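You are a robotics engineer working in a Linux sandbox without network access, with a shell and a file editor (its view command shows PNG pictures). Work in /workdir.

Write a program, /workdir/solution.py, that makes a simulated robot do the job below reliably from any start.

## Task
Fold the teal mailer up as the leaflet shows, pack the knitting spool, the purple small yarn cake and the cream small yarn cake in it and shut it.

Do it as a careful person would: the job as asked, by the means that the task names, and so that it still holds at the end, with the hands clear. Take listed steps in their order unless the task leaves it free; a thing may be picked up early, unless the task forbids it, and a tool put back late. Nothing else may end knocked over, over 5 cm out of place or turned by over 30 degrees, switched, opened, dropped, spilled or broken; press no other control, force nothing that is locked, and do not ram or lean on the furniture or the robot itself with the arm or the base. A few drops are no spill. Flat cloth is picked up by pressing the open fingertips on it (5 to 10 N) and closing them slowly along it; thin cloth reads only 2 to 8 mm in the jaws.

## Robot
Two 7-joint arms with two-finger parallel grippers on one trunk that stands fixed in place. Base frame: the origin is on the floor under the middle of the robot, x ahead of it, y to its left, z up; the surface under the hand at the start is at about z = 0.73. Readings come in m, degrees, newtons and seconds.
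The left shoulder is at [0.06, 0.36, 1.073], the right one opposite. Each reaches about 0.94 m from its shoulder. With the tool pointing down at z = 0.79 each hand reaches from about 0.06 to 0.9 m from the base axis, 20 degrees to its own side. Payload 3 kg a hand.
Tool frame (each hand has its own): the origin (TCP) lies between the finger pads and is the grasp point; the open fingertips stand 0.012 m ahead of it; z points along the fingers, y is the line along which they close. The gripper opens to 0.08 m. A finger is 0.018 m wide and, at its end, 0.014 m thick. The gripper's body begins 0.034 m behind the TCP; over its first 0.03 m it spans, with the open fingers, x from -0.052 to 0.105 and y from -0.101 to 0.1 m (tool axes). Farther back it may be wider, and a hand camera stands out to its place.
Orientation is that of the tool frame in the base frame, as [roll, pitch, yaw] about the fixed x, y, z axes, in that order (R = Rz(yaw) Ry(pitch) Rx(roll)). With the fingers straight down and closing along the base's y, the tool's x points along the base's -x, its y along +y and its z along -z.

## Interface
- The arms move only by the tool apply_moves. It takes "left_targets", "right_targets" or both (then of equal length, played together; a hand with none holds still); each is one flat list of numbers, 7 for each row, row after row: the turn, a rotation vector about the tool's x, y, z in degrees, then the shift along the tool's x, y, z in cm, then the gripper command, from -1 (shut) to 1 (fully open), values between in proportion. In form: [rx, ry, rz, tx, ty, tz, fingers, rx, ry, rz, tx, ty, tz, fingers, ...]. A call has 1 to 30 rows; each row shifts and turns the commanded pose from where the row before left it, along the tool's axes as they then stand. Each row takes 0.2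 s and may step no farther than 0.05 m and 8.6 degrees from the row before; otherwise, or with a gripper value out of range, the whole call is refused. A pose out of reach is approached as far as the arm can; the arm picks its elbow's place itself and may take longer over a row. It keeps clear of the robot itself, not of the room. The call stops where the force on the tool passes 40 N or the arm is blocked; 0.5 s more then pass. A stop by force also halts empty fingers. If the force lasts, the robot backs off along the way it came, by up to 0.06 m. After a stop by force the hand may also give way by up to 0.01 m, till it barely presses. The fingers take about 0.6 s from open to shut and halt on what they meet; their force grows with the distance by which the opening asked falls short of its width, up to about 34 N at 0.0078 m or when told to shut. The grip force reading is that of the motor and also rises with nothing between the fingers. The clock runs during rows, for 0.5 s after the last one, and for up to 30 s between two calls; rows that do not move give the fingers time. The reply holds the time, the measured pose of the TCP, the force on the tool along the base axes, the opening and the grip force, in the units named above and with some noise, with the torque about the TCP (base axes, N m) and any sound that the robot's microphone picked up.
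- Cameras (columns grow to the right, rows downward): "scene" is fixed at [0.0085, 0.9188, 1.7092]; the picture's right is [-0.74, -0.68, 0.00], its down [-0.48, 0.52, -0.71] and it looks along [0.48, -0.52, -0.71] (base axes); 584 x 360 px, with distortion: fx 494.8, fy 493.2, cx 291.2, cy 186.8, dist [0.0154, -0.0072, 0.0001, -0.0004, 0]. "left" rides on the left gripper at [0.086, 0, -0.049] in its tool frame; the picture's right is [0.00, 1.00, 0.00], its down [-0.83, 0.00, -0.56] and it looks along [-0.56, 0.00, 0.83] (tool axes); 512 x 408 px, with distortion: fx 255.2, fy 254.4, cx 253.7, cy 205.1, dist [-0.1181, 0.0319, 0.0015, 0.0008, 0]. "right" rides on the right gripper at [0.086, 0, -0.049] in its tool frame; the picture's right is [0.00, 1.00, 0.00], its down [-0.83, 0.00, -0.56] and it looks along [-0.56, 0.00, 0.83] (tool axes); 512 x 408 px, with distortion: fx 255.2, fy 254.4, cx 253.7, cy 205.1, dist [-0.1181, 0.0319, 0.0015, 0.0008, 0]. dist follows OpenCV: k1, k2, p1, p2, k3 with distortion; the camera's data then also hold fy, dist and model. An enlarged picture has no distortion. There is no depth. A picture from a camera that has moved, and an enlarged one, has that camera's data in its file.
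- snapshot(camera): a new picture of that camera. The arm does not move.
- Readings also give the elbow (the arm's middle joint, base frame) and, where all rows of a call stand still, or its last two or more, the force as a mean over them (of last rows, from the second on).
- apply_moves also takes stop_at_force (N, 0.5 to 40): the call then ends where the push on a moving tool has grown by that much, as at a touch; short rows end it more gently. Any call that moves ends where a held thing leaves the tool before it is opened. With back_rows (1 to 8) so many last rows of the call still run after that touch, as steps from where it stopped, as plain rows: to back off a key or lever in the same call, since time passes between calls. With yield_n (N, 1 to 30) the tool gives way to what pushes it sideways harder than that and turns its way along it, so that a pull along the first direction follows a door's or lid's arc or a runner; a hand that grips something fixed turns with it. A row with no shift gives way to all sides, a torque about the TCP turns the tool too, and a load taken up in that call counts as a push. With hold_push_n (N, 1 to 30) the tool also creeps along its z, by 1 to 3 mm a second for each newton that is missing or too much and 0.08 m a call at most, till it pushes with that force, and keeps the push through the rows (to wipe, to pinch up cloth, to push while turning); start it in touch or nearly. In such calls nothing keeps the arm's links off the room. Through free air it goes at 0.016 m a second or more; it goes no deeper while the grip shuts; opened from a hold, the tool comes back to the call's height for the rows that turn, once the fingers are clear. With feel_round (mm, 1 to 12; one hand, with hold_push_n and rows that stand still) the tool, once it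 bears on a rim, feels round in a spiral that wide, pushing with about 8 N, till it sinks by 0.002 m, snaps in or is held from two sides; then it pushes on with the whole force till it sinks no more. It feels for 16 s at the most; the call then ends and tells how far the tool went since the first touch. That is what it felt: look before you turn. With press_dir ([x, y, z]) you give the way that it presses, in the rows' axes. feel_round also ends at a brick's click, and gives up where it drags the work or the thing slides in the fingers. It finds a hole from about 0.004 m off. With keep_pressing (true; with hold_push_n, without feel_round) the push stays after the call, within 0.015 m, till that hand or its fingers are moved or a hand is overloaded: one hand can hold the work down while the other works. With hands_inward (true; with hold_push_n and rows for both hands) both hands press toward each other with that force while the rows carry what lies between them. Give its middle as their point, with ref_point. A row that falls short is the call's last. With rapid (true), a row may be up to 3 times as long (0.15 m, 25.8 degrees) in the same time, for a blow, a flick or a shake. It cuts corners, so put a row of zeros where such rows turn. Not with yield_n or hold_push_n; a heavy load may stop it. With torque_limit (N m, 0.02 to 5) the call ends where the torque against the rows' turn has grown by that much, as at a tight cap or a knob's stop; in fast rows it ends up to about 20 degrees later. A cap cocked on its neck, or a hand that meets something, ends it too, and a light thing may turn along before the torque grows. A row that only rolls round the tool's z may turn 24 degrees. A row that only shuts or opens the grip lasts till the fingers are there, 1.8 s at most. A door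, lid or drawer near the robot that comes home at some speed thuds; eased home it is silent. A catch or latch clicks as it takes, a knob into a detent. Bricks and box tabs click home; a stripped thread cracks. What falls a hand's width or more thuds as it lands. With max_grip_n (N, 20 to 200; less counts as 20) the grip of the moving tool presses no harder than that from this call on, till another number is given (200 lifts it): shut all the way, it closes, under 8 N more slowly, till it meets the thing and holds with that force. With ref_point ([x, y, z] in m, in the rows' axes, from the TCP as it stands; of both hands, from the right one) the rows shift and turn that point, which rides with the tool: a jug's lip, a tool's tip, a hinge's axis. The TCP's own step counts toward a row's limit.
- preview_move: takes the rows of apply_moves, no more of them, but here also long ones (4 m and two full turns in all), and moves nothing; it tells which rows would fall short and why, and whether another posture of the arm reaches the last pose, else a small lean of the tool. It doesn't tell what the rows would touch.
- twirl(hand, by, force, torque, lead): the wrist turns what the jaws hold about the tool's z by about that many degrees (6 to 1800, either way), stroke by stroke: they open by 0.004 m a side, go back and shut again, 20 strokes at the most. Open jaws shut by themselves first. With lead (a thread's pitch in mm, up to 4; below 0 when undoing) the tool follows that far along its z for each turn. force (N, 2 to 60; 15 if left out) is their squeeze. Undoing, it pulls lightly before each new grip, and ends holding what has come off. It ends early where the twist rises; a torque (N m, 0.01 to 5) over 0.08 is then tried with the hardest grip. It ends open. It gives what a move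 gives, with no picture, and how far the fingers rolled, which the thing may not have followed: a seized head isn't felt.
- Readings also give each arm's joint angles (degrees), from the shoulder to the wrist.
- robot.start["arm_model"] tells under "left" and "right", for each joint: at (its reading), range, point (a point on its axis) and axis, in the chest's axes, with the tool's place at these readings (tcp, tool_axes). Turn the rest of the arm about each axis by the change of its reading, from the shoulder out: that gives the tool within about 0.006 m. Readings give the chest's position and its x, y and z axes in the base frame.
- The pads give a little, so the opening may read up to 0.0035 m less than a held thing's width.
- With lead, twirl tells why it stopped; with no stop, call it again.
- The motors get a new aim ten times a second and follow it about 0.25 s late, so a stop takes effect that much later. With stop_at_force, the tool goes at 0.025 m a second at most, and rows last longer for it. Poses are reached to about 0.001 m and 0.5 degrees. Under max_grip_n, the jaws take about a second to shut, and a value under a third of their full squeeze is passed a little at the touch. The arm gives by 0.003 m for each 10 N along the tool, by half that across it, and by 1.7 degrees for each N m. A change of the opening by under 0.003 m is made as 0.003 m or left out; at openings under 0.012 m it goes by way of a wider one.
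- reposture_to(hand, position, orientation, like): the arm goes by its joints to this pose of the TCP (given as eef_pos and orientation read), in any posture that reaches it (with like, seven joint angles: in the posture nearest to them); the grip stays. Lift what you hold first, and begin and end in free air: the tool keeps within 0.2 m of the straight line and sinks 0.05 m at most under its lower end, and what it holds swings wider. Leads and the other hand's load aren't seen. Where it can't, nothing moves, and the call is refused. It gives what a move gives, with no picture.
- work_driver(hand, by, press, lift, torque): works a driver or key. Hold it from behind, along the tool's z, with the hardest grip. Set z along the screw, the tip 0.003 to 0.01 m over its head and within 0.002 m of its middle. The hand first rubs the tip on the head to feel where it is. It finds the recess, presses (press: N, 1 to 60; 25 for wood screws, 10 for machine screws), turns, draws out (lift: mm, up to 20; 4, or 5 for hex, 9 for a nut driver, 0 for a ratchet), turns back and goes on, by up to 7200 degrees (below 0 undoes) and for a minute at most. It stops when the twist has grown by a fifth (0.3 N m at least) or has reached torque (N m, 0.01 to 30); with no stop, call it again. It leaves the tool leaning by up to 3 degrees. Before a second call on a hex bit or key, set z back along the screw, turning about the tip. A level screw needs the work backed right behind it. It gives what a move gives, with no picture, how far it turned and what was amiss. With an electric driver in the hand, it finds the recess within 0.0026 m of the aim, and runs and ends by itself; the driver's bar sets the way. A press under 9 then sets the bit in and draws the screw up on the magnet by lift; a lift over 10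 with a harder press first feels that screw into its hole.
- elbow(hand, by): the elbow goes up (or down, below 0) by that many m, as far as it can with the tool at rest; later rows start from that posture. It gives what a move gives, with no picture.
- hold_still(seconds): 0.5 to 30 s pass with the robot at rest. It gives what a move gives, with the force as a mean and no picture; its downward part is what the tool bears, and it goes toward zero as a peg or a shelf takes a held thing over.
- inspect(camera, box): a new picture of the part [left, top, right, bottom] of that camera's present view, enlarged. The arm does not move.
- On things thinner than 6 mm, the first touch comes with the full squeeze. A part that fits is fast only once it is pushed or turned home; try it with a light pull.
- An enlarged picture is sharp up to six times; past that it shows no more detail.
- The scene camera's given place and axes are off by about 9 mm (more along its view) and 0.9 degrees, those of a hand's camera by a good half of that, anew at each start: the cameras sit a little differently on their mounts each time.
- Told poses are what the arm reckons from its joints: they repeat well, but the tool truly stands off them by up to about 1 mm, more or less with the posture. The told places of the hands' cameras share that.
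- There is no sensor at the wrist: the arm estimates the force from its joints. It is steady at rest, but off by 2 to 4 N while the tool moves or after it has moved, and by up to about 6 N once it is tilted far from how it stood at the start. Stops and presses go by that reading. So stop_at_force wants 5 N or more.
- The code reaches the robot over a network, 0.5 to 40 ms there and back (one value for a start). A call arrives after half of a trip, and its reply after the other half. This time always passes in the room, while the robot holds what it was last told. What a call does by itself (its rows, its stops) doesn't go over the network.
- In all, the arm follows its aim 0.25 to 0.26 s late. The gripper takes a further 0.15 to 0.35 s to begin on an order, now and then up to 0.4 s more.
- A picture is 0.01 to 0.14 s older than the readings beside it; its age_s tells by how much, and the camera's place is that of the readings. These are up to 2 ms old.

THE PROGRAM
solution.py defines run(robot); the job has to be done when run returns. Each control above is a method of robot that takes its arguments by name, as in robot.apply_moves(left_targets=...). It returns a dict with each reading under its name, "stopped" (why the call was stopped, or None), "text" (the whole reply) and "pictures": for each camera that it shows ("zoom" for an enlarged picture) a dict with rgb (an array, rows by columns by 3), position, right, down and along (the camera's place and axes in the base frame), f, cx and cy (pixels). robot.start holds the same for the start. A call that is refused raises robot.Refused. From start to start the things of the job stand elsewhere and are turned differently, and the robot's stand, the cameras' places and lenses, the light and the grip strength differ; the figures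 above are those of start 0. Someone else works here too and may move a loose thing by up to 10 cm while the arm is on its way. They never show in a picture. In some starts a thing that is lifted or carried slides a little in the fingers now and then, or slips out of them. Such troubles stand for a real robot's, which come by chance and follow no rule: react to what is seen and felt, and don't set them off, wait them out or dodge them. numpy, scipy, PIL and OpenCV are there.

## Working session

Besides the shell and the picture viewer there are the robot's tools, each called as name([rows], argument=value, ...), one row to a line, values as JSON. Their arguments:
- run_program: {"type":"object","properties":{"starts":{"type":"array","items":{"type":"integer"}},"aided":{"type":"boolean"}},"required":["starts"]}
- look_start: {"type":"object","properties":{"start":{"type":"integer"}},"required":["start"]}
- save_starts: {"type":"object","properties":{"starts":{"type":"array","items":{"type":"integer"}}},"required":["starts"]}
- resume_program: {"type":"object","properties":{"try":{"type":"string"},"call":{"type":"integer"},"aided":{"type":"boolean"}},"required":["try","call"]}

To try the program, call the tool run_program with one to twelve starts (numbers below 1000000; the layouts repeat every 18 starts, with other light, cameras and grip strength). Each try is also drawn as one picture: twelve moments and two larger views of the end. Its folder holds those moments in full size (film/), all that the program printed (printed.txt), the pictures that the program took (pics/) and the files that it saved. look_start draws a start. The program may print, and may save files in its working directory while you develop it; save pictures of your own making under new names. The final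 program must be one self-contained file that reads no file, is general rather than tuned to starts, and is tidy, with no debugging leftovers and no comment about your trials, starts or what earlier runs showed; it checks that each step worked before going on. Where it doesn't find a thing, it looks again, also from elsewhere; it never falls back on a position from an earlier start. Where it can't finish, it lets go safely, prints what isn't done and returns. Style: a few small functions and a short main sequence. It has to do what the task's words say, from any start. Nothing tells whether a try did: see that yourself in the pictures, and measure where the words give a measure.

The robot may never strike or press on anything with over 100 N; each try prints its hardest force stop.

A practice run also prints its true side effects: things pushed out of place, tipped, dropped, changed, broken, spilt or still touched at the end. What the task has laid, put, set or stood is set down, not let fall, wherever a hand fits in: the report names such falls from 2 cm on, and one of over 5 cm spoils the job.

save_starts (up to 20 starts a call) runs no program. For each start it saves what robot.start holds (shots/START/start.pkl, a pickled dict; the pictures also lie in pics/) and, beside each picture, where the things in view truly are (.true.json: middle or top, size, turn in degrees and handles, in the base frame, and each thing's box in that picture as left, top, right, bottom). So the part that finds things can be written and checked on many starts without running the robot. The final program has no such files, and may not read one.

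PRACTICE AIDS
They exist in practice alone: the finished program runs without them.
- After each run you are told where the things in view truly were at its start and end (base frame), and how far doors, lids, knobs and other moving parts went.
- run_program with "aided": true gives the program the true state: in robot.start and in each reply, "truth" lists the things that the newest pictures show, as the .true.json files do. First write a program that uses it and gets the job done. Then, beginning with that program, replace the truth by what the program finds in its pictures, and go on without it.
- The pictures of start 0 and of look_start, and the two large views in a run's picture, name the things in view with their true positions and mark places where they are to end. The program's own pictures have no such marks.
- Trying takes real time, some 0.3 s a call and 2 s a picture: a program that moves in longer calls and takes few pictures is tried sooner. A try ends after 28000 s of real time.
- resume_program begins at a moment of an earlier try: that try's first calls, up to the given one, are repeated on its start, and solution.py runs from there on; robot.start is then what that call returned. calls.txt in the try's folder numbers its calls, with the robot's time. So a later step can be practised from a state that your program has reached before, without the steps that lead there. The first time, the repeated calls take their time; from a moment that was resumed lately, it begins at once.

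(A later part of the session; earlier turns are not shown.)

```bash
cd /workdir; cp -r dev/src dev/src_090; wc -l dev/src/*.py; cat dev/src/a_core.py
```

```text
  215 dev/src/a_core.py
  227 dev/src/b_see.py
  646 dev/src/c_ops.py
 1088 total
"""Fold the teal mailer, pack the spool and the two yarn cakes in it, and shut it.

Lengths are in mm and angles in degrees. The hand cameras follow the mailer by fitting a hinged model
of its panels to its teal silhouette; every step is checked that way and repeated where it fell short.
Card springs back, so each crease is bent well past the angle that it is to keep.
"""
import re
from contextlib import suppress
from dataclasses import dataclass

import cv2
import numpy as np
from scipy.optimize import least_squares
from scipy.spatial.transform import Rotation as Rot

HANDS = ('left', 'right')
TABLE = 730.0   # height of the table top
TIP = 12.4      # the fingertips, ahead of the TCP
FINGER = 14.0   # thickness of a fingertip
SKIN = 1.3      # half the thickness of the card
PLACE = ('x', 'y', 'yaw')


class Trouble(Exception):
    pass


# ---------------------------------------------------------------- the arms

def rot(axis, degrees):
    return Rot.from_euler(axis, degrees, degrees=True).as_matrix()


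def cs(degrees):
    return np.array([np.cos(np.radians(degrees)), np.sin(np.radians(degrees))])


def bearing(vector):
    return np.degrees(np.arctan2(vector[1], vector[0]))


def attitude(camera, lean=0.0, toward=0.0):
    """Fingers down, the camera on the side `camera`, the wrist leaning toward the side `toward`."""
    swing = Rot.from_rotvec(np.append(cs(toward + 90), 0) * lean, degrees=True).as_matrix()
    return swing @ rot('z', camera) @ np.diag([1.0, -1.0, -1.0])


def split(hand, R):
    """An attitude as lean vector and heading, the heading within the wrist's range."""
    axis = np.cross([0, 0, -1], R[:, 2])
    swing = axis / max(np.linalg.norm(axis), 1e-12) * bearing((-R[2, 2], np.linalg.norm(axis)))
    heading = bearing(Rot.from_rotvec(-swing, degrees=True).apply(R[:, 0]))
    low = -60 if hand == 'left' else 60
    return np.append(swing[:2], (heading - low) % 360 + low)


def rows_between(a, b, n):
    """The n rows of apply_moves that lead from a to b, each given as position, split attitude and opening."""
    way = np.linspace(a, b, n + 1)
    R = Rot.from_rotvec(way[:, 3:6] * [1, 1, 0], degrees=True) * Rot.from_matrix([attitude(h) for h in way[:, 5]])
    return np.column_stack([(R[:-1].inv() * R[1:]).as_rotvec(degrees=True),
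                            R[:-1].inv().apply(np.diff(way[:, :3], axis=0)) / 10,
                            np.clip(way[1:, 6] / 40 - 1, -1, 1)])


class Rig:
    """Both arms. A way point is (TCP position, attitude, opening)."""

    def __init__(self, robot):
        self.robot, self.reply = robot, robot.start
        self.aim = {h: (*self.pose(h), 80) for h in HANDS}
        self.mounts = {h: np.zeros(6) for h in HANDS}
        self.holder, self.clicks = None, 0

    def pose(self, hand):
        return 1000 * np.array(self.reply[hand + '_eef_pos']), rot('xyz', self.reply[hand + '_orientation'])

    def width(self, hand):
        return 1000 * self.reply[hand + '_gripper_width']

    def load(self, hand):
        return self.reply[hand + '_ft_force'][2]

    def view(self, hand):
        return View(self.robot.snapshot(camera=hand)['pictures'][hand], self.mounts[hand])

    def call(self, control, **arguments):
        try:
            self.reply = getattr(self.robot, control)(**arguments)
        except self.robot.Refused as why:
            raise Trouble(why)
        self.clicks += sum(line.count('click') for line in re.findall('^heard.*', self.reply['text'], re.M))

    def wait(self, seconds):
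        self.call('hold_still', seconds=seconds)

    def go(self, **ways):
        """Move through free air and end on the exact poses: rows are relative, so their errors add up."""
        self.move(**ways)
        for hand in ways:
            p, R, _ = self.aim[hand]
            self.call('reposture_to', hand=hand, position=(p / 1000).tolist(), like=list(self.reply[hand + '_joint angles']),
                      orientation=Rot.from_matrix(R).as_euler('xyz', degrees=True).tolist())

    def plan(self, ways, step, turn):
        """For each hand the way points cut into rows, and for each row the leg that it is on."""
        points = {h: [np.r_[p, split(h, R), w] for p, R, w in [self.aim[h]] + way] for h, way in ways.items()}
        rows, legs = {h: [] for h in ways}, []
        for leg, ends in enumerate(zip(*(zip(p, p[1:]) for p in points.values()))):
            fine = np.vstack([rows_between(a, b, 8) for a, b in ends])
            turns, shifts = np.linalg.norm(fine[:, :6].reshape(-1, 2, 3), axis=2).max(0) * [8, 80]
            n = max(1, int(np.ceil(max(turns / turn, shifts / step) - 1e-6)))
            legs += [leg] * n
            for h, (a, b) in zip(ways, ends):
                rows[h].extend(rows_between(a, b, n))
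        return rows, legs

    def move(self, step=45.0, turn=8.0, loose=0, **ways):
        """Go through the way points; `loose` times the move goes on after card has slid off a finger."""
        options = {k: ways.pop(k) for k in list(ways) if k not in HANDS}
        ways = {h: w if isinstance(w, list) else [w] for h, w in ways.items()}
        ways = {h: w + w[-1:] * (max(map(len, ways.values())) - len(w)) for h, w in ways.items()}
        rows, legs = self.plan(ways, step, turn)
        for k in range(0, len(legs), 30):
            targets = {h + '_targets': np.ravel(r[k:k + 30]).tolist() for h, r in rows.items()}
            self.call('apply_moves', **targets, **options)
            why = self.reply['stopped'] or ''.join(re.findall('.*out of reach.*', self.reply['text']))
            if why:
                row = re.search(r'row (\d+)', why)
                row = min(k + int(row[1]) - 1 if row else k, len(legs) - 1)
                for h in HANDS:
                    if h in ways or h in why:
                        self.aim[h] = (*self.pose(h), 40 * (rows[h][row][6] + 1) if h in ways else self.aim[h][2])
                if loose and 'left the tool' in why:
                    return self.move(step, turn, loose - 1, **{h: w[legs[row]:] for h, w in ways.items()}, **options)
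                raise Trouble(why)
        self.aim.update({h: w[-1] for h, w in ways.items()})

    def lift(self, hand, height, **options):
        p, R, w = self.aim[hand]
        self.move(**{hand: (p + [0, 0, height], R, w)}, **options)

    def jaws(self, hand, width, rows=4):
        self.move(loose=3, **{hand: [(*self.aim[hand][:2], width)] * rows})

    def press(self, hand, newtons, unloaded):
        """Go down or up till the hand bears on what is under it with that force."""
        missing = 2.0
        for _ in range(8):
            self.lift(hand, -np.clip(missing / 3.5, -4, 4), step=3, loose=3)
            missing = newtons - (self.load(hand) - unloaded)
            if abs(missing) < 2.5:
                break


# ---------------------------------------------------------------- the mailer

def blank():
    """The mailer's panels: the panel that each hangs on, a point of its crease, the way it points, its outline."""
    def both(half):
        return half + [(-u, v) for u, v in half[::-1]]
    panels = {'base': (None, (0, 0), 0, both([(93.4, -56.5), (93.4, 56.5)])),
              'front': ('base', (0, -56.5), -90, both([(4, -100.5), (12, -111), (90.5, -111), (90.5, -56.5)])),
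              'back': ('base', (0, 56.5), 90, both([(90.5, 56.5), (90.5, 111.5)])),
              'lid': ('back', (0, 111.5), 90, both([(82, 111.5), (82, 221.2)])),
              'tuck': ('lid', (0, 221.2), 90, both([(76.8, 221.2), (76.8, 252), (71.5, 264), (58, 270)]))}
    ear = [(90, 59.5), (139, 59.5), (142, 62.5), (142, 93.5), (117, 107.3), (90, 109)]
    wing = [(81.9, 113), (99, 121.5), (114, 137.5), (127.6, 160), (127.6, 199), (81.9, 215)]
    for s in (1, -1):
        for name, parent, crease, outline in (
                ('front ear', 'front', 90, [(u, -v) for u, v in ear]),
                ('back ear', 'back', 90, ear),
                ('outer', 'base', 93.4, [(93.4, -58), (148.3, -58), (148.3, 58), (93.4, 58)]),
                ('ridge', ('outer', s), 148.3, [(148.3, -53), (155, -53), (155, 53), (148.3, 53)]),
                ('inner', ('ridge', s), 155, [(155, -53), (208, -50.2), (208, 50.2), (155, 53)]),
                ('wing', 'lid', 81.9, wing)):
            panels[name, s] = (parent, (s * crease, 0), 90 - 90 * s, [(s * u, v) for u, v in outline])
    return panels


PANELS = blank()
STOP = {'lid': 92}   # it can fold no farther


class Mailer(dict):
    """The mailer's x, y and yaw and each panel's fold angle.

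    In its own frame u points to its right (side s = 1; left is s = -1), v toward the lid and z up."""

    def changed(self, figures):
        return Mailer({**self, **dict(figures)})

    def world(self, point):
        return rot('z', self['yaw']) @ point + [self['x'], self['y'], TABLE]

    def local(self, point):
        return (point - self.world([0, 0, 0])) @ rot('z', self['yaw'])

    def at(self, point, R, width, tool=(0, 0, TIP)):
        """The way point that puts the tool's point `tool` at `point`."""
        R = rot('z', self['yaw']) @ R
        return self.world(point) - R @ tool, R, width

    def frames(self):
        """Each panel's place in the base frame, as a matrix on its points (u, v, w, 1)."""
        frames = {}
        for name, (parent, crease, out, _) in PANELS.items():
            T = np.eye(4)
            if parent:
                T[:3, :3] = cv2.Rodrigues(np.append(cs(out - 90), 0) * np.radians(self[name]))[0]
                T[:3, 3] = (np.eye(3) - T[:3, :3]) @ [*crease, 0]
            else:
                T[:3] = np.column_stack([rot('z', self['yaw']), [self['x'], self['y'], TABLE + SKIN]])
            frames[name] = frames[parent] @ T if parent else T
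        return frames
```

```bash
cd /workdir; cat dev/src/c_ops.py
```

```text
# ---------------------------------------------------------------- looking

def viewpoint(target, heading, lean, distance):
    """The way point from which a hand's camera, on the side `heading`, looks at that x and y of the table."""
    R = attitude(heading, lean, heading + 180)
    return np.append(target[:2], TABLE) - R @ (distance * np.array([-0.56, 0, 0.83]) + [86, 0, -49]), R, 80


def station(box, hand, swing=0, distance=380):
    """A hand's place for looking at the mailer, high up on its own side."""
    heading = 100 + swing if hand == 'left' else 260 - swing
    return viewpoint(box.world([0, 35, 0]), heading, (350 - distance) / 10, distance)


def survey(rig):
    """Find the flat blank and the table's edge, and learn from the blank how the cameras sit on the hands."""
    for target in ((560, 180), (600, 60), (600, 300)):
        rig.mounts = {h: np.zeros(6) for h in HANDS}
        rig.move(left=viewpoint(target, 180, 15, 420), right=viewpoint((600, -250), 180, 15, 380))
        first = rig.view('left')
        box = locate([first], Mailer.fromkeys([*PANELS, *PLACE], 0.0))
        x, y = np.clip(box.world([0, 50, 0])[:2], (500, 100), (620, 220))
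        views = {h: [] for h in HANDS}
        for swing, lean, back, apart in ((0, 12, 0, 135), (160, 12, 60, 135), (80, -3, 0, 0)):
            rig.move(left=viewpoint((x - back, y + apart), 180 - swing, lean, 370),
                     right=viewpoint((x - back, y - apart), 180 + swing, lean, 370))
            for hand in HANDS:
                views[hand].append(rig.view(hand))
        box, match, mounts = refine(views['left'] + views['right'], box, PLACE, views.values())
        if match > 0.85:
            rig.mounts = dict(zip(HANDS, mounts))
            first.remount(rig.mounts['left'])
            return box, table_edge(first)
    raise Trouble('the flat mailer is not found')


def look(rig, box, *angles):
    """Bring the mailer's place and these angles up to date."""
    for swing, least in ((0, 0.66), (25, 0.62), (0, 0.55)):
        rig.go(**{h: station(box, h, swing) for h in HANDS})
        views = [rig.view(h) for h in HANDS]
        seen, match = fit(views, box, angles)
        if match >= least:
            box.update(seen)
            return views
    raise Trouble('the mailer is not seen in the shape that it should have')


# ---------------------------------------------------------------- holding and sliding

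def side_hand(s):
    return 'right' if s > 0 else 'left'


def hold_down(rig, box, hand, spot, R, tool=(0, 0, TIP), newtons=20.0, width=80, level=0, shove=9):
    """Press the fingertips on a panel that lies flat; a leaning hand also shoves it the way that it points."""
    rig.move(**{hand: [box.at([*spot, level + z], R, width, tool) for z in (110, 16)]})
    rig.move(step=4, **{hand: box.at([*spot, level + 8], R, width, tool)})
    unloaded, rig.holder = rig.load(hand), hand
    rig.move(step=3, **{hand: box.at([*spot, level - 1], R, width, tool)})
    rig.press(hand, newtons, unloaded)
    p, R, _ = rig.aim[hand]
    rig.move(step=2, **{hand: (p + R[:, 2] * [shove, shove, 0], R, width)})


def let_go(rig, height=90):
    """Take the hand that holds the mailer off it."""
    hand, rig.holder = rig.holder, None
    if hand:
        rig.lift(hand, 3.5, step=2, loose=2)
        if rig.aim[hand][2] < 40:
            rig.jaws(hand, 40)
        rig.lift(hand, 10, step=5, loose=2)
        rig.lift(hand, height)


def pinch(rig, hand, way, thickness):
    """Grip a standing wall, and press it onto the table."""
    rig.move(**{hand: way[0]})
    rig.move(step=15, **{hand: way[1:]})
    rig.holder = hand
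    rig.jaws(hand, 0)
    rig.lift(hand, -4, step=2)
    if abs(rig.width(hand) - thickness) > 1.6:
        raise Trouble('the wall is not between the fingers')


def hold_front(rig, box, s):
    R = attitude(90 - 90 * s, 30, 90 - 90 * s)
    pinch(rig, side_hand(s), [box.at([s * u, v, z], R, 50) for u, v, z in ((66, -90, 130), (56, -60, 75), (56, -56.5, 35))], 3)


def hold_side(rig, box, s):
    R = attitude(-90, 25, -90)
    pinch(rig, side_hand(s), [box.at([s * 90, v, z], R, 28) for v, z in ((-80, 135), (-45, 72), (-36, 46))], 9.5)


def tipped(rig, box, s, angle):
    """The holder's way point that tips side s up about the other side's bottom edge."""
    p, R, width = rig.aim[rig.holder]
    tip, pivot = rot('z', box['yaw']) @ rot('y', -angle * s) @ rot('z', -box['yaw']), box.world([-s * 93.4, 0, 0])
    return pivot + tip @ (p - pivot) + [0, 0, 4], tip @ R, width


def slide(rig, box, goal, step):
    """Move the holding hand so that the mailer goes along to the goal's x, y and yaw."""
    p, R, w = rig.aim[rig.holder]
    spot, R = box.local(p), rot('z', -box['yaw']) @ R
    places = np.linspace([box[k] for k in PLACE], goal, int(abs(goal[2] - box['yaw']) / 5) + 2)
    rig.move(step=step, **{rig.holder: [box.changed(zip(PLACE, q)).at(spot, R, w, (0, 0, 0)) for q in places]})
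    box.update(zip(PLACE, goal))


def bring(rig, box, place):
    """Slide the mailer to that x, y and yaw: while flat under the fingertips, which slip, and later by a wall."""
    gain = 1.0
    for _ in range(12):
        now = np.array([box[k] for k in PLACE])
        if np.all(np.abs(place - now) < (11, 14, 5)):
            return
        way = (place - now) * (1, 1, gain)
        way[2] = np.clip(way[2], -110, 110)
        if box['front'] < 45:
            rig.move(right=station(box, 'right', 0, 450))
            hold_down(rig, box, 'left', (-30, 20), attitude(180), newtons=10)
            slide(rig, box, now + way, 12)
            box.update(zip(PLACE, place))
        else:
            rig.move(left=station(box.changed({'y': max(box['y'], place[1])}), 'left', 0, 450))
            (hold_side if box['outer', 1] > 80 else hold_front)(rig, box, 1)
            rig.lift('right', 3.5, step=2)
            slide(rig, box, now + way, 20)
            rig.lift('right', -3.5, step=2)
        let_go(rig)
        look(rig, box, 'front')
        if abs(way[2]) > 5:
            gain = 1 / np.clip((box['yaw'] - now[2]) / way[2], 0.25, 1)
    raise Trouble('the mailer does not slide into place')


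# ---------------------------------------------------------------- front and back wall

class Flap:
    """A panel that lies flat and turns up about a crease, worked by the outer face of one finger."""

    def __init__(self, box, hand, hinge, out, length, camera, width):
        self.box, self.hand, self.length, self.width = box, hand, length, width
        self.hinge, self.out, self.R = np.array([*hinge, SKIN]), np.append(cs(out), 0), attitude(camera)
        self.tool = (0, -np.sign(self.R[:, 1] @ self.out) * (width / 2 + FINGER), TIP)

    def at(self, ahead, up):
        return self.box.at(self.hinge + ahead * self.out + [0, 0, up], self.R, self.width, self.tool)

    def arc(self, angle, squeeze=0.0, below=0.0):
        """The finger against the panel's edge, its tip `below` that, pushed in by `squeeze`."""
        c, s = cs(angle)
        if angle > 90:
            return self.at((self.length - below) * c + SKIN * s - squeeze, (self.length - below) * s - SKIN * c)
        return self.at((self.length - squeeze) * c + SKIN * s, (self.length - squeeze) * s - SKIN * c - below)


def prise(rig, flap, angle, squeeze, curl=0.0):
    """Lift a flat panel by the friction of a finger on its edge, so that it stays a little open."""
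    hand, length = flap.hand, flap.length
    rig.move(**{hand: [flap.at(length + 8, 110), flap.at(length + 8, 6)]})
    rig.move(step=3, **{hand: flap.at(length + 3, -2.3)})
    rig.move(step=1.5, **{hand: flap.at(length - squeeze, -2.3)})
    steps = np.linspace(0, angle, int(np.radians(angle) * length / 5) + 2)[1:]
    rig.move(step=8, **{hand: [flap.arc(a, squeeze + curl * a / angle) for a in steps]})
    rig.move(step=8, **{hand: [flap.arc(angle - 8, -2), flap.arc(angle - 15, -10), flap.arc(angle / 3, -20)]})


def front_wall(rig, box):
    hold_down(rig, box, 'left', (-30, 35), attitude(-90, 40, 90), (-8, 0, TIP))
    flap, start = Flap(box, 'right', (38, -56.5), -90, 54.5, 0, 80), box['front']
    if start < 22:
        prise(rig, flap, 70, 5.5)
        start = 28
    else:
        rig.move(right=[flap.at(80, 110), flap.at(80, 30)])
    rig.move(right=flap.arc(start, -14, 9))
    rig.move(step=40, right=[flap.arc(a, 1.5, 9) for a in np.linspace(start, 150, 19)])
    rig.wait(6)
    rig.move(step=40, right=[flap.arc(a, -3, 9) for a in range(142, 60, -10)] + [flap.at(45, 45), flap.at(80, 150)])


def prise_lid(rig, box):
    """The lid is too long to raise the back wall from flat, so its own crease is opened first."""
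    flap = Flap(box, 'left', (-10, 111.5), 90, 158.5, 180, 0)
    rig.move(left=flap.at(166, 150))
    hold_down(rig, box, 'right', (15, 82), attitude(60, 32, -120), (-8, 0, TIP), width=45)
    prise(rig, flap, 44, 5.5, 2.5)


def hold_right_side(rig, box):
    hold_down(rig, box, 'right', (180, 0), attitude(0, 15, 0), (3, 0, TIP), newtons=25)


def raise_lid(rig, box):
    """Lift the tuck's edge on one pad, grip it, and swing lid and back wall up, so that a finger fits behind them."""
    def way(angle, reach, width):
        lean = np.interp(angle, [55, 125], [10, -30])
        return box.at([0, *([56.5, SKIN] + reach * cs(angle))], attitude(180, lean, 90), width, (0, width / 2, TIP - 16))
    hold_right_side(rig, box)
    edge = 55 * cs(box['back']) + 158.5 * cs(box['back'] + box['lid'])
    start, reach = bearing(edge), np.linalg.norm(edge)
    rig.move(left=[way(start + 25, reach + 45, 80), way(start + 2, reach + 14, 80)])
    rig.move(step=4, left=way(start, reach - 7, 80))
    rig.move(step=12, loose=2, left=[way(a, reach - 7, np.interp(a, [55, 75], [80, 0])) for a in np.linspace(start, 75, 16)])
    rig.jaws('left', 0)
    if not 1.5 < rig.width('left') < 4.5:
        raise Trouble('the tuck is not between the fingers')
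    rig.move(step=20, left=[way(a, 208, 0) for a in range(80, 121, 5)])
    rig.wait(2)
    rig.move(step=25, left=[way(a, 208, 0) for a in range(115, 64, -5)])
    rig.move(step=15, loose=2, left=[way(65, 208, 0), way(60, 210, 60), way(55, 214, 80), way(58, 275, 80)])


def back_wall(rig, box):
    """Bend the back wall over the base, and meanwhile the lid backward, which keeps it out of the way.

    The left fingertip bears on the lid's root and a little downward, so that the mailer does not slide."""
    def behind(v, z, lean):
        return box.at([15, v, z], attitude(90, lean, 90), 0, (-8, 0, TIP))

    def under(angle, reach=128):
        return box.at([20, *([13, 35] + reach * cs(angle))], attitude(-90, 40, -90), 0, (-7, 0, TIP))
    hold_right_side(rig, box)
    rig.move(left=[behind(*k) for k in ((265, 230, -5), (265, 95, -5), (235, 62, 8), (190, 52, 22), (140, 50, 30))])
    arc = [behind(*([56.5, SKIN] + reach * cs(angle)), 30) for angle, reach in np.linspace((52, 65), (146, 60), 13)]
    rig.move(step=12, left=arc)
    if rig.load('left') < 4:
        raise Trouble('the back wall is not under the fingers')
    let_go(rig, 80)
    rig.move(right=[box.at([170, -130, 110], attitude(-45, 10, -90), 0), under(168, 200), under(172)])
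    rig.move(step=25, right=[under(a) for a in range(164, 103, -10)])
    rig.wait(2)
    rig.move(step=12, left=arc[:3:-1] + [behind(110, 58, 30), behind(190, 60, 20)])
    rig.move(right=box.at([150, -150, 200], attitude(-90), 80), left=behind(230, 240, -5))


# ---------------------------------------------------------------- ears and side walls

def ears(rig, box, s):
    """Bend both ears of side s into the box, the back one with a finger's outer face."""
    def back(a, gap=0.0, z=30.0, r=38.0):
        heading, (u, v) = 90 - s * (90 + min(a, 90)), [90, 56.5] + r * cs(-a) + (SKIN + gap) * cs(90 - a)
        return box.at([s * u, v, z], attitude(heading, 30, heading), 80, (-7 * np.clip(a / 10 - 9, 0, 1), s * 54, TIP))

    def front(a, gap=0.0, z=28.0, r=38.0):
        u, v = [90, -56.5] + r * cs(a) + (SKIN + gap + np.abs(cs(a)) @ [8.6, 7]) * cs(a - 90)
        return box.at([s * u, v, z], attitude(-90), 80, (0, s * 47, TIP))
    hand = side_hand(s)
    hold_front(rig, box, -s)
    for name, way, entry in (('back ear', back, [back(0, 26, 150, 90), back(0, 26, 32, 70), back(0, 26)]),
                             ('front ear', front, [front(0, 20, 80), front(0, 20)])):
        if box[name, s] < 65:
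            rig.move(**{hand: entry})
            rig.move(step=15, **{hand: [way(a) for a in np.linspace(0, 150, 15)]})
            rig.wait(2)
            rig.move(step=15, **{hand: [way(a) for a in range(140, 89, -10)] + [way(90, 25), way(90, 25, 75)]})


def raise_side(rig, box, s):
    """The holder tips side s off the table, so that a finger gets under its edge and swings it up."""
    hand, holder = side_hand(s), rig.holder
    flap, held = Flap(box, hand, (s * 93.4, 0), 90 - 90 * s, 114.3, -90, 40), rig.aim[holder]
    rig.move(**{hand: flap.at(130, 90), holder: tipped(rig, box, s, 4)})
    rig.move(**{hand: flap.at(124, 5)})
    rig.move(step=3, **{hand: [flap.at(118, 3), flap.at(110, 3)]})
    rig.move(step=2, turn=1, **{hand: flap.arc(10, 5, 17), holder: held})
    rig.move(step=15, **{hand: [flap.arc(a, np.interp(a, [10, 60], [5, 8]), 15) for a in range(15, 96, 5)]})


def roll_over(rig, box, s):
    """The inboard fingertip turns the inner wall down, while the other finger backs the outer wall."""
    def way(bend, reach, lean, backing):
        slope = 91 + bend
        clear = 0.3 + FINGER * max(0, cs(slope + lean)[1])
        u, z = [92.4, 56.2] + 6.7 * cs(91 + bend / 2) + reach * cs(slope) + clear * cs(slope - 90)
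        width = 40 if bend <= 90 else (94.7 + backing - u) / cs(lean)[0]
        return box.at([s * u, 0, z], attitude(-90, lean, 90 - 90 * s), width, (0, s * width / 2, TIP))
    keys = [(15, 38, 0, 0), (45, 34, 8, 0), (70, 28, 16, 0), (90, 24, 22, 8), (110, 24, 22, 2), (130, 31, 17, 0), (148, 42, 6, 0)]
    hand = side_hand(s)
    if box['outer', s] > 25:   # it has sprung back part way, or stands without its tabs being home
        keys = keys[4:] if box['outer', s] < 80 else keys[6:]
        wide = [box.at([s * u, 0, z], attitude(-90, 22, 90 - 90 * s), 80, (0, -s * 40, TIP)) for u, z in ((150, 130), (140, 36), (97, 41))]
        rig.move(**{hand: wide[0]})
        rig.move(step=8, loose=3, **{hand: wide[1:] + [way(*keys[0])]})
    for first, last in zip(keys, keys[1:]):
        rig.move(step=8, loose=3, **{hand: [way(*k) for k in np.linspace(first, last, 5)]})


def latch(rig, box, s, home):
    """Squeeze the doubled wall, then press its ridge with the palm, till `home` clicks have been heard.

    Shut jaws would lock the layers, so under the palm the inboard finger alone keeps the tabs over their slots."""
    def go(*way, step=3):
        rig.move(step=step, turn=2, loose=3, **{hand: [box.at([s * u, 0, z], attitude(-90), width) for u, z, width in way]})
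    hand = side_hand(s)
    go((83.5, 18, 22), step=2)
    for u in (105, 106, 104, 107, 103):
< truncated lines 305-346 >
...(high - low), self.level)
        return image, self.colour(*cv2.split(cv2.GaussianBlur(image, (0, 0), 1.2)))

    def find(self, view, low, high):
        """Its x and y and the way it points, if it shows between those two corners."""
        found = self.finder(*self.seen(view, low, high))
        return found and (low + found[0], found[1])


THINGS = (Thing('the knitting spool', red, find_spool, 21, 34, 0, 16, 0, (38, 1), 0, 58),
          Thing('the purple yarn cake', purple, find_patch, 31, 54, 40, 26, 20, (-29, 23), 0, -48),
          Thing('the cream yarn cake', cream, find_hole, 42, 54, 40, 26, 20, (-5.5, -18), 12, -5.5))
SHOULDER = np.array([60, -360])


def seek(rig, box, thing, edge):
    """Find the thing on the table and look at it from close by; also gives where the other things are."""
    low, high = np.array([edge + 5, -470]), np.array([880, 40])
    for *target, turn in ((min(edge + 210, 690), -200, 0), (edge + 150, -340, 40), (edge + 150, -70, -40), (760, -220, 25)):
        rig.move(right=viewpoint(target, 180, 12, 370))
        view = rig.view('right')
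        found, *others = [t.find(view, low, high) for t in THINGS[THINGS.index(thing):]]
        for _ in range(3 if found else 0):
            rough = found[0]
            lean = np.interp(np.linalg.norm(rough - SHOULDER), (650, 910), (20, -15))
            rig.move(right=viewpoint(rough, bearing(SHOULDER - rough) + turn, lean, 225 if rough[1] < -40 else 300))
            found = thing.find(rig.view('right'), np.maximum(rough - 140, low), np.minimum(rough + 140, high))
            if not found:
                break
            if np.linalg.norm(found[0] - rough) < 20:
                return *found, [other[0] for other in others if other]
    return seek_fallen(rig, box, thing)


def seek_fallen(rig, box, thing):
    """Find a thing that has slipped out of the fingers in or near the box."""
    views, middle = look(rig, box), box.world([0, -30, 0])[:2]
    rig.move(left=station(box, 'left', 0, 450))
    found = [f for f in (thing.find(view, middle - 180, middle + 180) for view in views) if f]
    if not found:
        raise Trouble(f'{thing.name} is not found')
    return np.mean([f[0] for f in found], 0), found[0][1], []


def grasp_attitude(box, thing, middle, pointing, others):
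    """An attitude within reach that keeps fingers and camera off the box and the other things."""
    home, distance = bearing(SHOULDER - middle), np.linalg.norm(SHOULDER - middle)
    if pointing is not None:
        return attitude(home + (pointing - home + 90) % 180 - 90, np.clip((distance - 755) / 3.5, 0, 20), home)
    others = others + [box.world([u, v, 0])[:2] for u in (-66, 0, 66) for v in (-30, 10, 50)]

    def room(heading):
        parts = [(middle + 42 * cs(heading + 90), 20), (middle - 42 * cs(heading + 90), 20), (middle + 120 * cs(heading), 35)]
        return min([28] + [np.linalg.norm(p - q) - size for p, size in parts for q in others])
    turns = (0, -25, 25, -50, 50, -75, 75) if distance > 520 else (75, -75, 100, -100, 50, -50)
    inside = np.all(np.abs(box.local(np.append(middle, 0))[:2]) < (90, 56))
    heading = box['yaw'] + thing.turn - 90 if inside else max((home + turn for turn in turns), key=room)
    return attitude(heading, thing.lean, heading)


def holding(rig, thing):
    return abs(rig.width('right') - (thing.hold or thing.width)) < 4 and rig.reply['right_grasp_force'] > 1.5


def set_down(rig, thing, way):
    """Lower the thing till it stands, and open the jaws."""
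    p, R, _ = way
    try:
        rig.move(step=5, stop_at_force=10, right=(p, R, thing.hold))
    except Trouble:
        if rig.pose('right')[0][2] > p[2] + 14:
            raise
    rig.jaws('right', thing.width + 6)
    rig.lift('right', 62 - thing.height, step=20)


def pack(rig, box, thing, edge):
    """Take the thing, set it down in the box where the jaws have room, and push it on to its place."""
    rig.move(left=station(box, 'left', 0, 450))
    middle, pointing, others = seek(rig, box, thing, edge)
    R = grasp_attitude(box, thing, middle, pointing, others)
    grasp = np.append(middle, TABLE + thing.height) - TIP * R[:, 2]
    rig.move(right=[(grasp + [0, 0, z], R, thing.width + 16) for z in (90, 34)])
    rig.move(step=5, stop_at_force=10, right=(grasp, R, thing.width + 16))
    rig.jaws('right', thing.hold, 6)
    rig.lift('right', 75, step=25, loose=2)
    if not holding(rig, thing):
        raise Trouble(f'{thing.name} is not between the fingers')
    heading = thing.turn - 90
    upright = attitude(heading, bearing((-R[2, 2], -R[2, 0])), heading)

    def way(u, z, width, v=thing.spot[1]):
        return box.at([u, v, z], upright, width)
    carried = [rig.aim['right']] + [way(u, 100, thing.hold, -15) for u in (220, thing.spot[0])] + [way(thing.spot[0], thing.height + 62, thing.hold)]
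    try:
        rig.move(step=35, right=carried)
        set_down(rig, thing, way(thing.spot[0], thing.height - 1, 0))
    except Trouble:
        if holding(rig, thing):
            rig.move(step=35, right=carried[::-1])
            set_down(rig, thing, (grasp, R, 0))
        raise
    push = thing.end - thing.spot[0]
    if push:
        u, back = thing.spot[0] - np.sign(push) * (thing.width / 2 + FINGER), -8 * np.sign(push)
        rig.move(step=15, right=[way(u + back, 62, 0)] * 3 + [way(u + back, thing.height - 1, 0)])
        rig.move(step=5, right=[way(u + share * push, thing.height - 1, 0) for share in (1, 0.7)])
    rig.lift('right', 80)
    rig.move(right=way(120, 170, 80, -25))


def packed(box, thing, views):
    """Whether the thing shows at its place in the box."""
    goal, half = box.world([thing.end, thing.spot[1], 0])[:2], 0.3 * thing.width
    return max(thing.seen(view, goal - half, goal + half)[1].mean() for view in views) > 0.75


# ---------------------------------------------------------------- the lid

HINGE = np.array([0, 57, 56.3])   # the middle of the lid's crease


class LidFlap:
    """A wing (s = 1 or -1) or the tuck (s = 0) of the standing lid, and the hand that folds it."""

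    def __init__(self, box, s):
        c, n = cs(box['back'] + box['lid'])
        along, self.normal, self.box, self.hand = np.array([0, c, n]), np.array([0, -n, c]), box, side_hand(s)
        if s:
            self.out, self.length, self.lead, self.angle = np.array([s, 0, 0]), 45.0, -7, box['wing', s]
            self.crease, self.give = HINGE + [s * 81.9, 0, 0] + 72 * along, 0
            c, n = cs(25)
            x, z = n * self.out - c * along, -c * self.out - n * along
        else:
            self.out, self.length, self.lead, self.angle = along, 48.8, 0, box['tuck']
            self.crease, self.give = HINGE + 109.7 * along, 0.75
            x, z = np.array([-1, 0, 0]), -along
        self.R = np.column_stack([x, np.cross(z, x), z])

    def point(self, out, ahead):
        return self.crease + out * self.out + ahead * self.normal

    def pinch(self, angle, reach, width, push=0.0):
        """The jaws on the flap's two faces, `reach` from its crease; the lid gives, so that the arms stay apart."""
        spin = Rot.from_rotvec(np.cross(self.out, self.normal) * angle, degrees=True).as_matrix()
        back = rot('x', -self.give * max(angle - 22, 0))
        return self.box.at(HINGE + back @ (self.point(*(reach * cs(angle) - [push, 0])) - HINGE), back @ spin @ self.R, width)

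    def edge(self, angle, push):
        """The end of the front finger on the flap's edge, and past a right angle its corner on the flap."""
        width, front = self.length - 4, np.sign(self.R[:, 1] @ self.normal)
        out, ahead = self.length * cs(angle) - [0, 9] if angle < 90 else (self.length - 9) * cs(angle)
        return self.box.at(self.point(out + SKIN * cs(angle)[1] - push, ahead), self.R, width, (self.lead, front * width / 2, TIP))

    def squeeze(self, depth, width):
        """The jaws over both the lid and the folded flap."""
        return self.box.at(self.point(-depth, width / 2 - SKIN), self.R, width, (self.lead, 0, TIP))


def crease(rig, flap, push, depth, width):
    """Bend the flap a little in the jaws, push it round by its edge and squeeze it toward the lid."""
    def go(way, **options):
        rig.move(loose=4, **{flap.hand: way}, **options)
    start = max(flap.angle, 21)
    go(flap.pinch(0, 110, 40))
    if flap.angle < 12:
        go(flap.pinch(0, 20, 40), step=15)
        go([flap.pinch(0, 20, 0)] * 5)
        if abs(rig.width(flap.hand) - 3) > 1.6:
            raise Trouble('the flap is not between the fingers')
        go([flap.pinch(a, 20, 0, push) for a in range(0, 50, 7)])
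        go([flap.pinch(a, 20, 0) for a in (42, 35, 28, 22)] + [flap.pinch(22, 20, 40)] * 4 + [flap.pinch(21, 65, 40)])
    go(flap.edge(start, -12), step=20)
    go([flap.edge(start, 0)] + [flap.edge(max(start, a), 1 + push) for a in range(21, 118, 6)], step=6)
    go([flap.squeeze(*k) for k in np.linspace((20, flap.length - 7), (depth, width), 6)] + [flap.squeeze(depth, width)] * 3)
    rig.wait(3)


def wing(rig, box, s):
    flap = LidFlap(box, s)
    rig.move(**{flap.hand: station(box, flap.hand, 0, 450)})
    hold_side(rig, box, -s)
    if s < 0:   # this rolls the spool clear of where the right wing comes down
        rig.move(step=4, right=[tipped(rig, box, 1, 8)] * 5 + [rig.aim['right']])
    crease(rig, flap, 0, 30, 18)
    rig.move(step=15, loose=4, **{flap.hand: [flap.squeeze(30, 45)] * 3 + [flap.squeeze(depth, 55) for depth in (15, -15, -70)]})


def shut(rig, box):
    """Swing the lid down and steer the tuck in. Only the tuck's spring holds the lid, so it is creased lightly."""
    def on_lid(slope, width, press=0.0, reach=55.0):
        """The rear fingertip on the lid, which stands at `slope` from shut."""
        v, z = HINGE[1:] + reach * cs(180 - slope) + (SKIN - press) * cs(90 - slope)
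        return box.at([0, v, z], attitude(180), width, (0, width / 2, TIP))

    def steer(slope, tuck):
        """The jaws astride the lid's corner, the front fingertip on the tuck's face, holding it at that angle."""
        (c, n), (down, ahead) = cs(slope), cs(slope + 90 - tuck)
        free = min(54.7, 36 * down / n)
        return on_lid(slope, free * (c + n * ahead / down) + SKIN * (1 + n), 0, 109.7 - free)

    def go(way, step):
        rig.move(step=step, loose=4, left=way)
    slope = 180 - box['back'] - box['lid']
    rig.move(left=station(box, 'left', 0, 450))
    hold_down(rig, box, 'right', (95, -18), attitude(0, 35, 0), (0, -47, TIP), level=58, shove=2)
    if slope > 60:
        crease(rig, LidFlap(box, 0), 1, 19, 35)
        go([steer(a, 122) for a in np.linspace(min(slope, 90), 55, 9)], 6)
        go([steer(*k) for k in np.linspace((50, 122), (31, 119), 5)], 6)
    else:   # the lid has come up again
        go([on_lid(slope, 80, -90), on_lid(slope + 10, 80)], 30)
    if 25 < slope <= 60:
        go([on_lid(26, 80)] + [steer(26, a) for a in range(74, 119, 4)], 6)
    if slope > 25:
        go([steer(*k) for k in ((26, 118), (22, 114))], 4)
        go([steer(*k) for k in ((18, 106), (14, 92))], 4)
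    go([on_lid(a, 70) for a in (10, 5, 0)] + [on_lid(0, 70, 4)], 2)
    rig.wait(3)
    go([on_lid(a, 70) for a in (0, 6)], 2)
    go([on_lid(a, 80) for a in (12, 40)], 6)
    rig.lift('left', 70)
    rig.move(left=station(box, 'left'))


def press_ridges(rig, box):
    """Being gripped lifts the inner walls a little in their slots."""
    for s in (1, -1):
        hold_down(rig, box, side_hand(s), (s * 92, 0), attitude(90 - 90 * s), newtons=27, width=50, level=58)
        let_go(rig)
        rig.move(**{side_hand(s): station(box, side_hand(s))})


# ---------------------------------------------------------------- the job

def back_off(rig):
    """Open both hands and draw them back from whatever they touch, the holding hand last."""
    hands, rig.holder = sorted(HANDS, key=lambda hand: hand == rig.holder), None
    for hand in hands:
        p, R, width = rig.aim[hand]
        if p[2] < TABLE + 230:
            with suppress(Trouble):
                rig.jaws(hand, min(max(width, rig.width(hand)) + 20, 80))
            with suppress(Trouble):
                rig.move(step=15, loose=3, **{hand: (p - 60 * R[:, 2], R, rig.aim[hand][2])})


def attempt(rig, box, place, action, expected, check=None):
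    """Act and look, till the angles in `expected`, given as name: (value, tolerance), are seen."""
    why = 'it did not stay as it should'
    for _ in range(6):
        try:
            if place:
                bring(rig, box, place)
            action()
            box.update({name: value for name, (value, _) in expected.items()})
            let_go(rig)
        except Trouble as trouble:
            why = trouble
            back_off(rig)
        views = look(rig, box, *expected)
        if all(abs(box[name] - value) < most for name, (value, most) in expected.items()) and (not check or check(views)):
            return
    raise Trouble(why)


def steps(rig, box, edge):
    """The job's steps: a name, the place where both hands reach the work, the action, and what is to be seen then."""
    def both(part, *angle):
        return {(part, s): angle for s in (1, -1)}
    place = (min(edge + 110, 595), 178, -50)
    yield 'the front wall', place, lambda: front_wall(rig, box), {'front': (86, 9), **both('front ear', -6, 25)}
    yield "the lid's crease", place, lambda: prise_lid(rig, box), {'lid': (14, 8)}
    yield 'raising the lid', place, lambda: raise_lid(rig, box), {'back': (40, 16), 'lid': (28, 16)}
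    yield 'the back wall', place, lambda: back_wall(rig, box), {'back': (82, 12), 'lid': (-11, 11), 'front': (80, 20)}
    place = (max(edge + 70, 585), 260, -90)
    for s in (-1, 1):
        folded = {('front ear', s): (88, 23), ('back ear', s): (88, 23), 'back': (77, 25), 'lid': (-8, 25)}
        yield f'the {side_hand(s)} ears', place, lambda: ears(rig, box, s), folded
    for s in (1, -1):
        home = rig.clicks + 2
        yield f'the {side_hand(s)} wall', place, lambda: side_wall(rig, box, s, home), {('outer', s): (89.6, 8)}, lambda _: rig.clicks >= home
    place = (place[0], 170, -78)
    for thing in THINGS:
        yield f'packing {thing.name}', place, lambda: pack(rig, box, thing, edge), {}, lambda views: packed(box, thing, views)
    for s in (1, -1):
        yield f'the {side_hand(s)} wing', place, lambda: wing(rig, box, s), {('wing', s): (92, 20)}
    yield 'shutting the lid', None, lambda: shut(rig, box), {'lid': (91, 40), 'tuck': (90, 130)}, lambda _: box['lid'] > 87.5 and box['tuck'] > 80
    yield 'pressing the side walls home', None, lambda: press_ridges(rig, box), {'lid': (91, 4)}


def run(robot):
    rig, name = Rig(robot), 'finding the mailer'
    try:
        box, edge = survey(rig)
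        for name, *step in steps(rig, box, edge):
            attempt(rig, box, *step)
        print('The mailer is folded, packed and shut.')
    except Trouble as why:
        print(f'Not done, from this step on: {name} ({why}).')
        back_off(rig)
```

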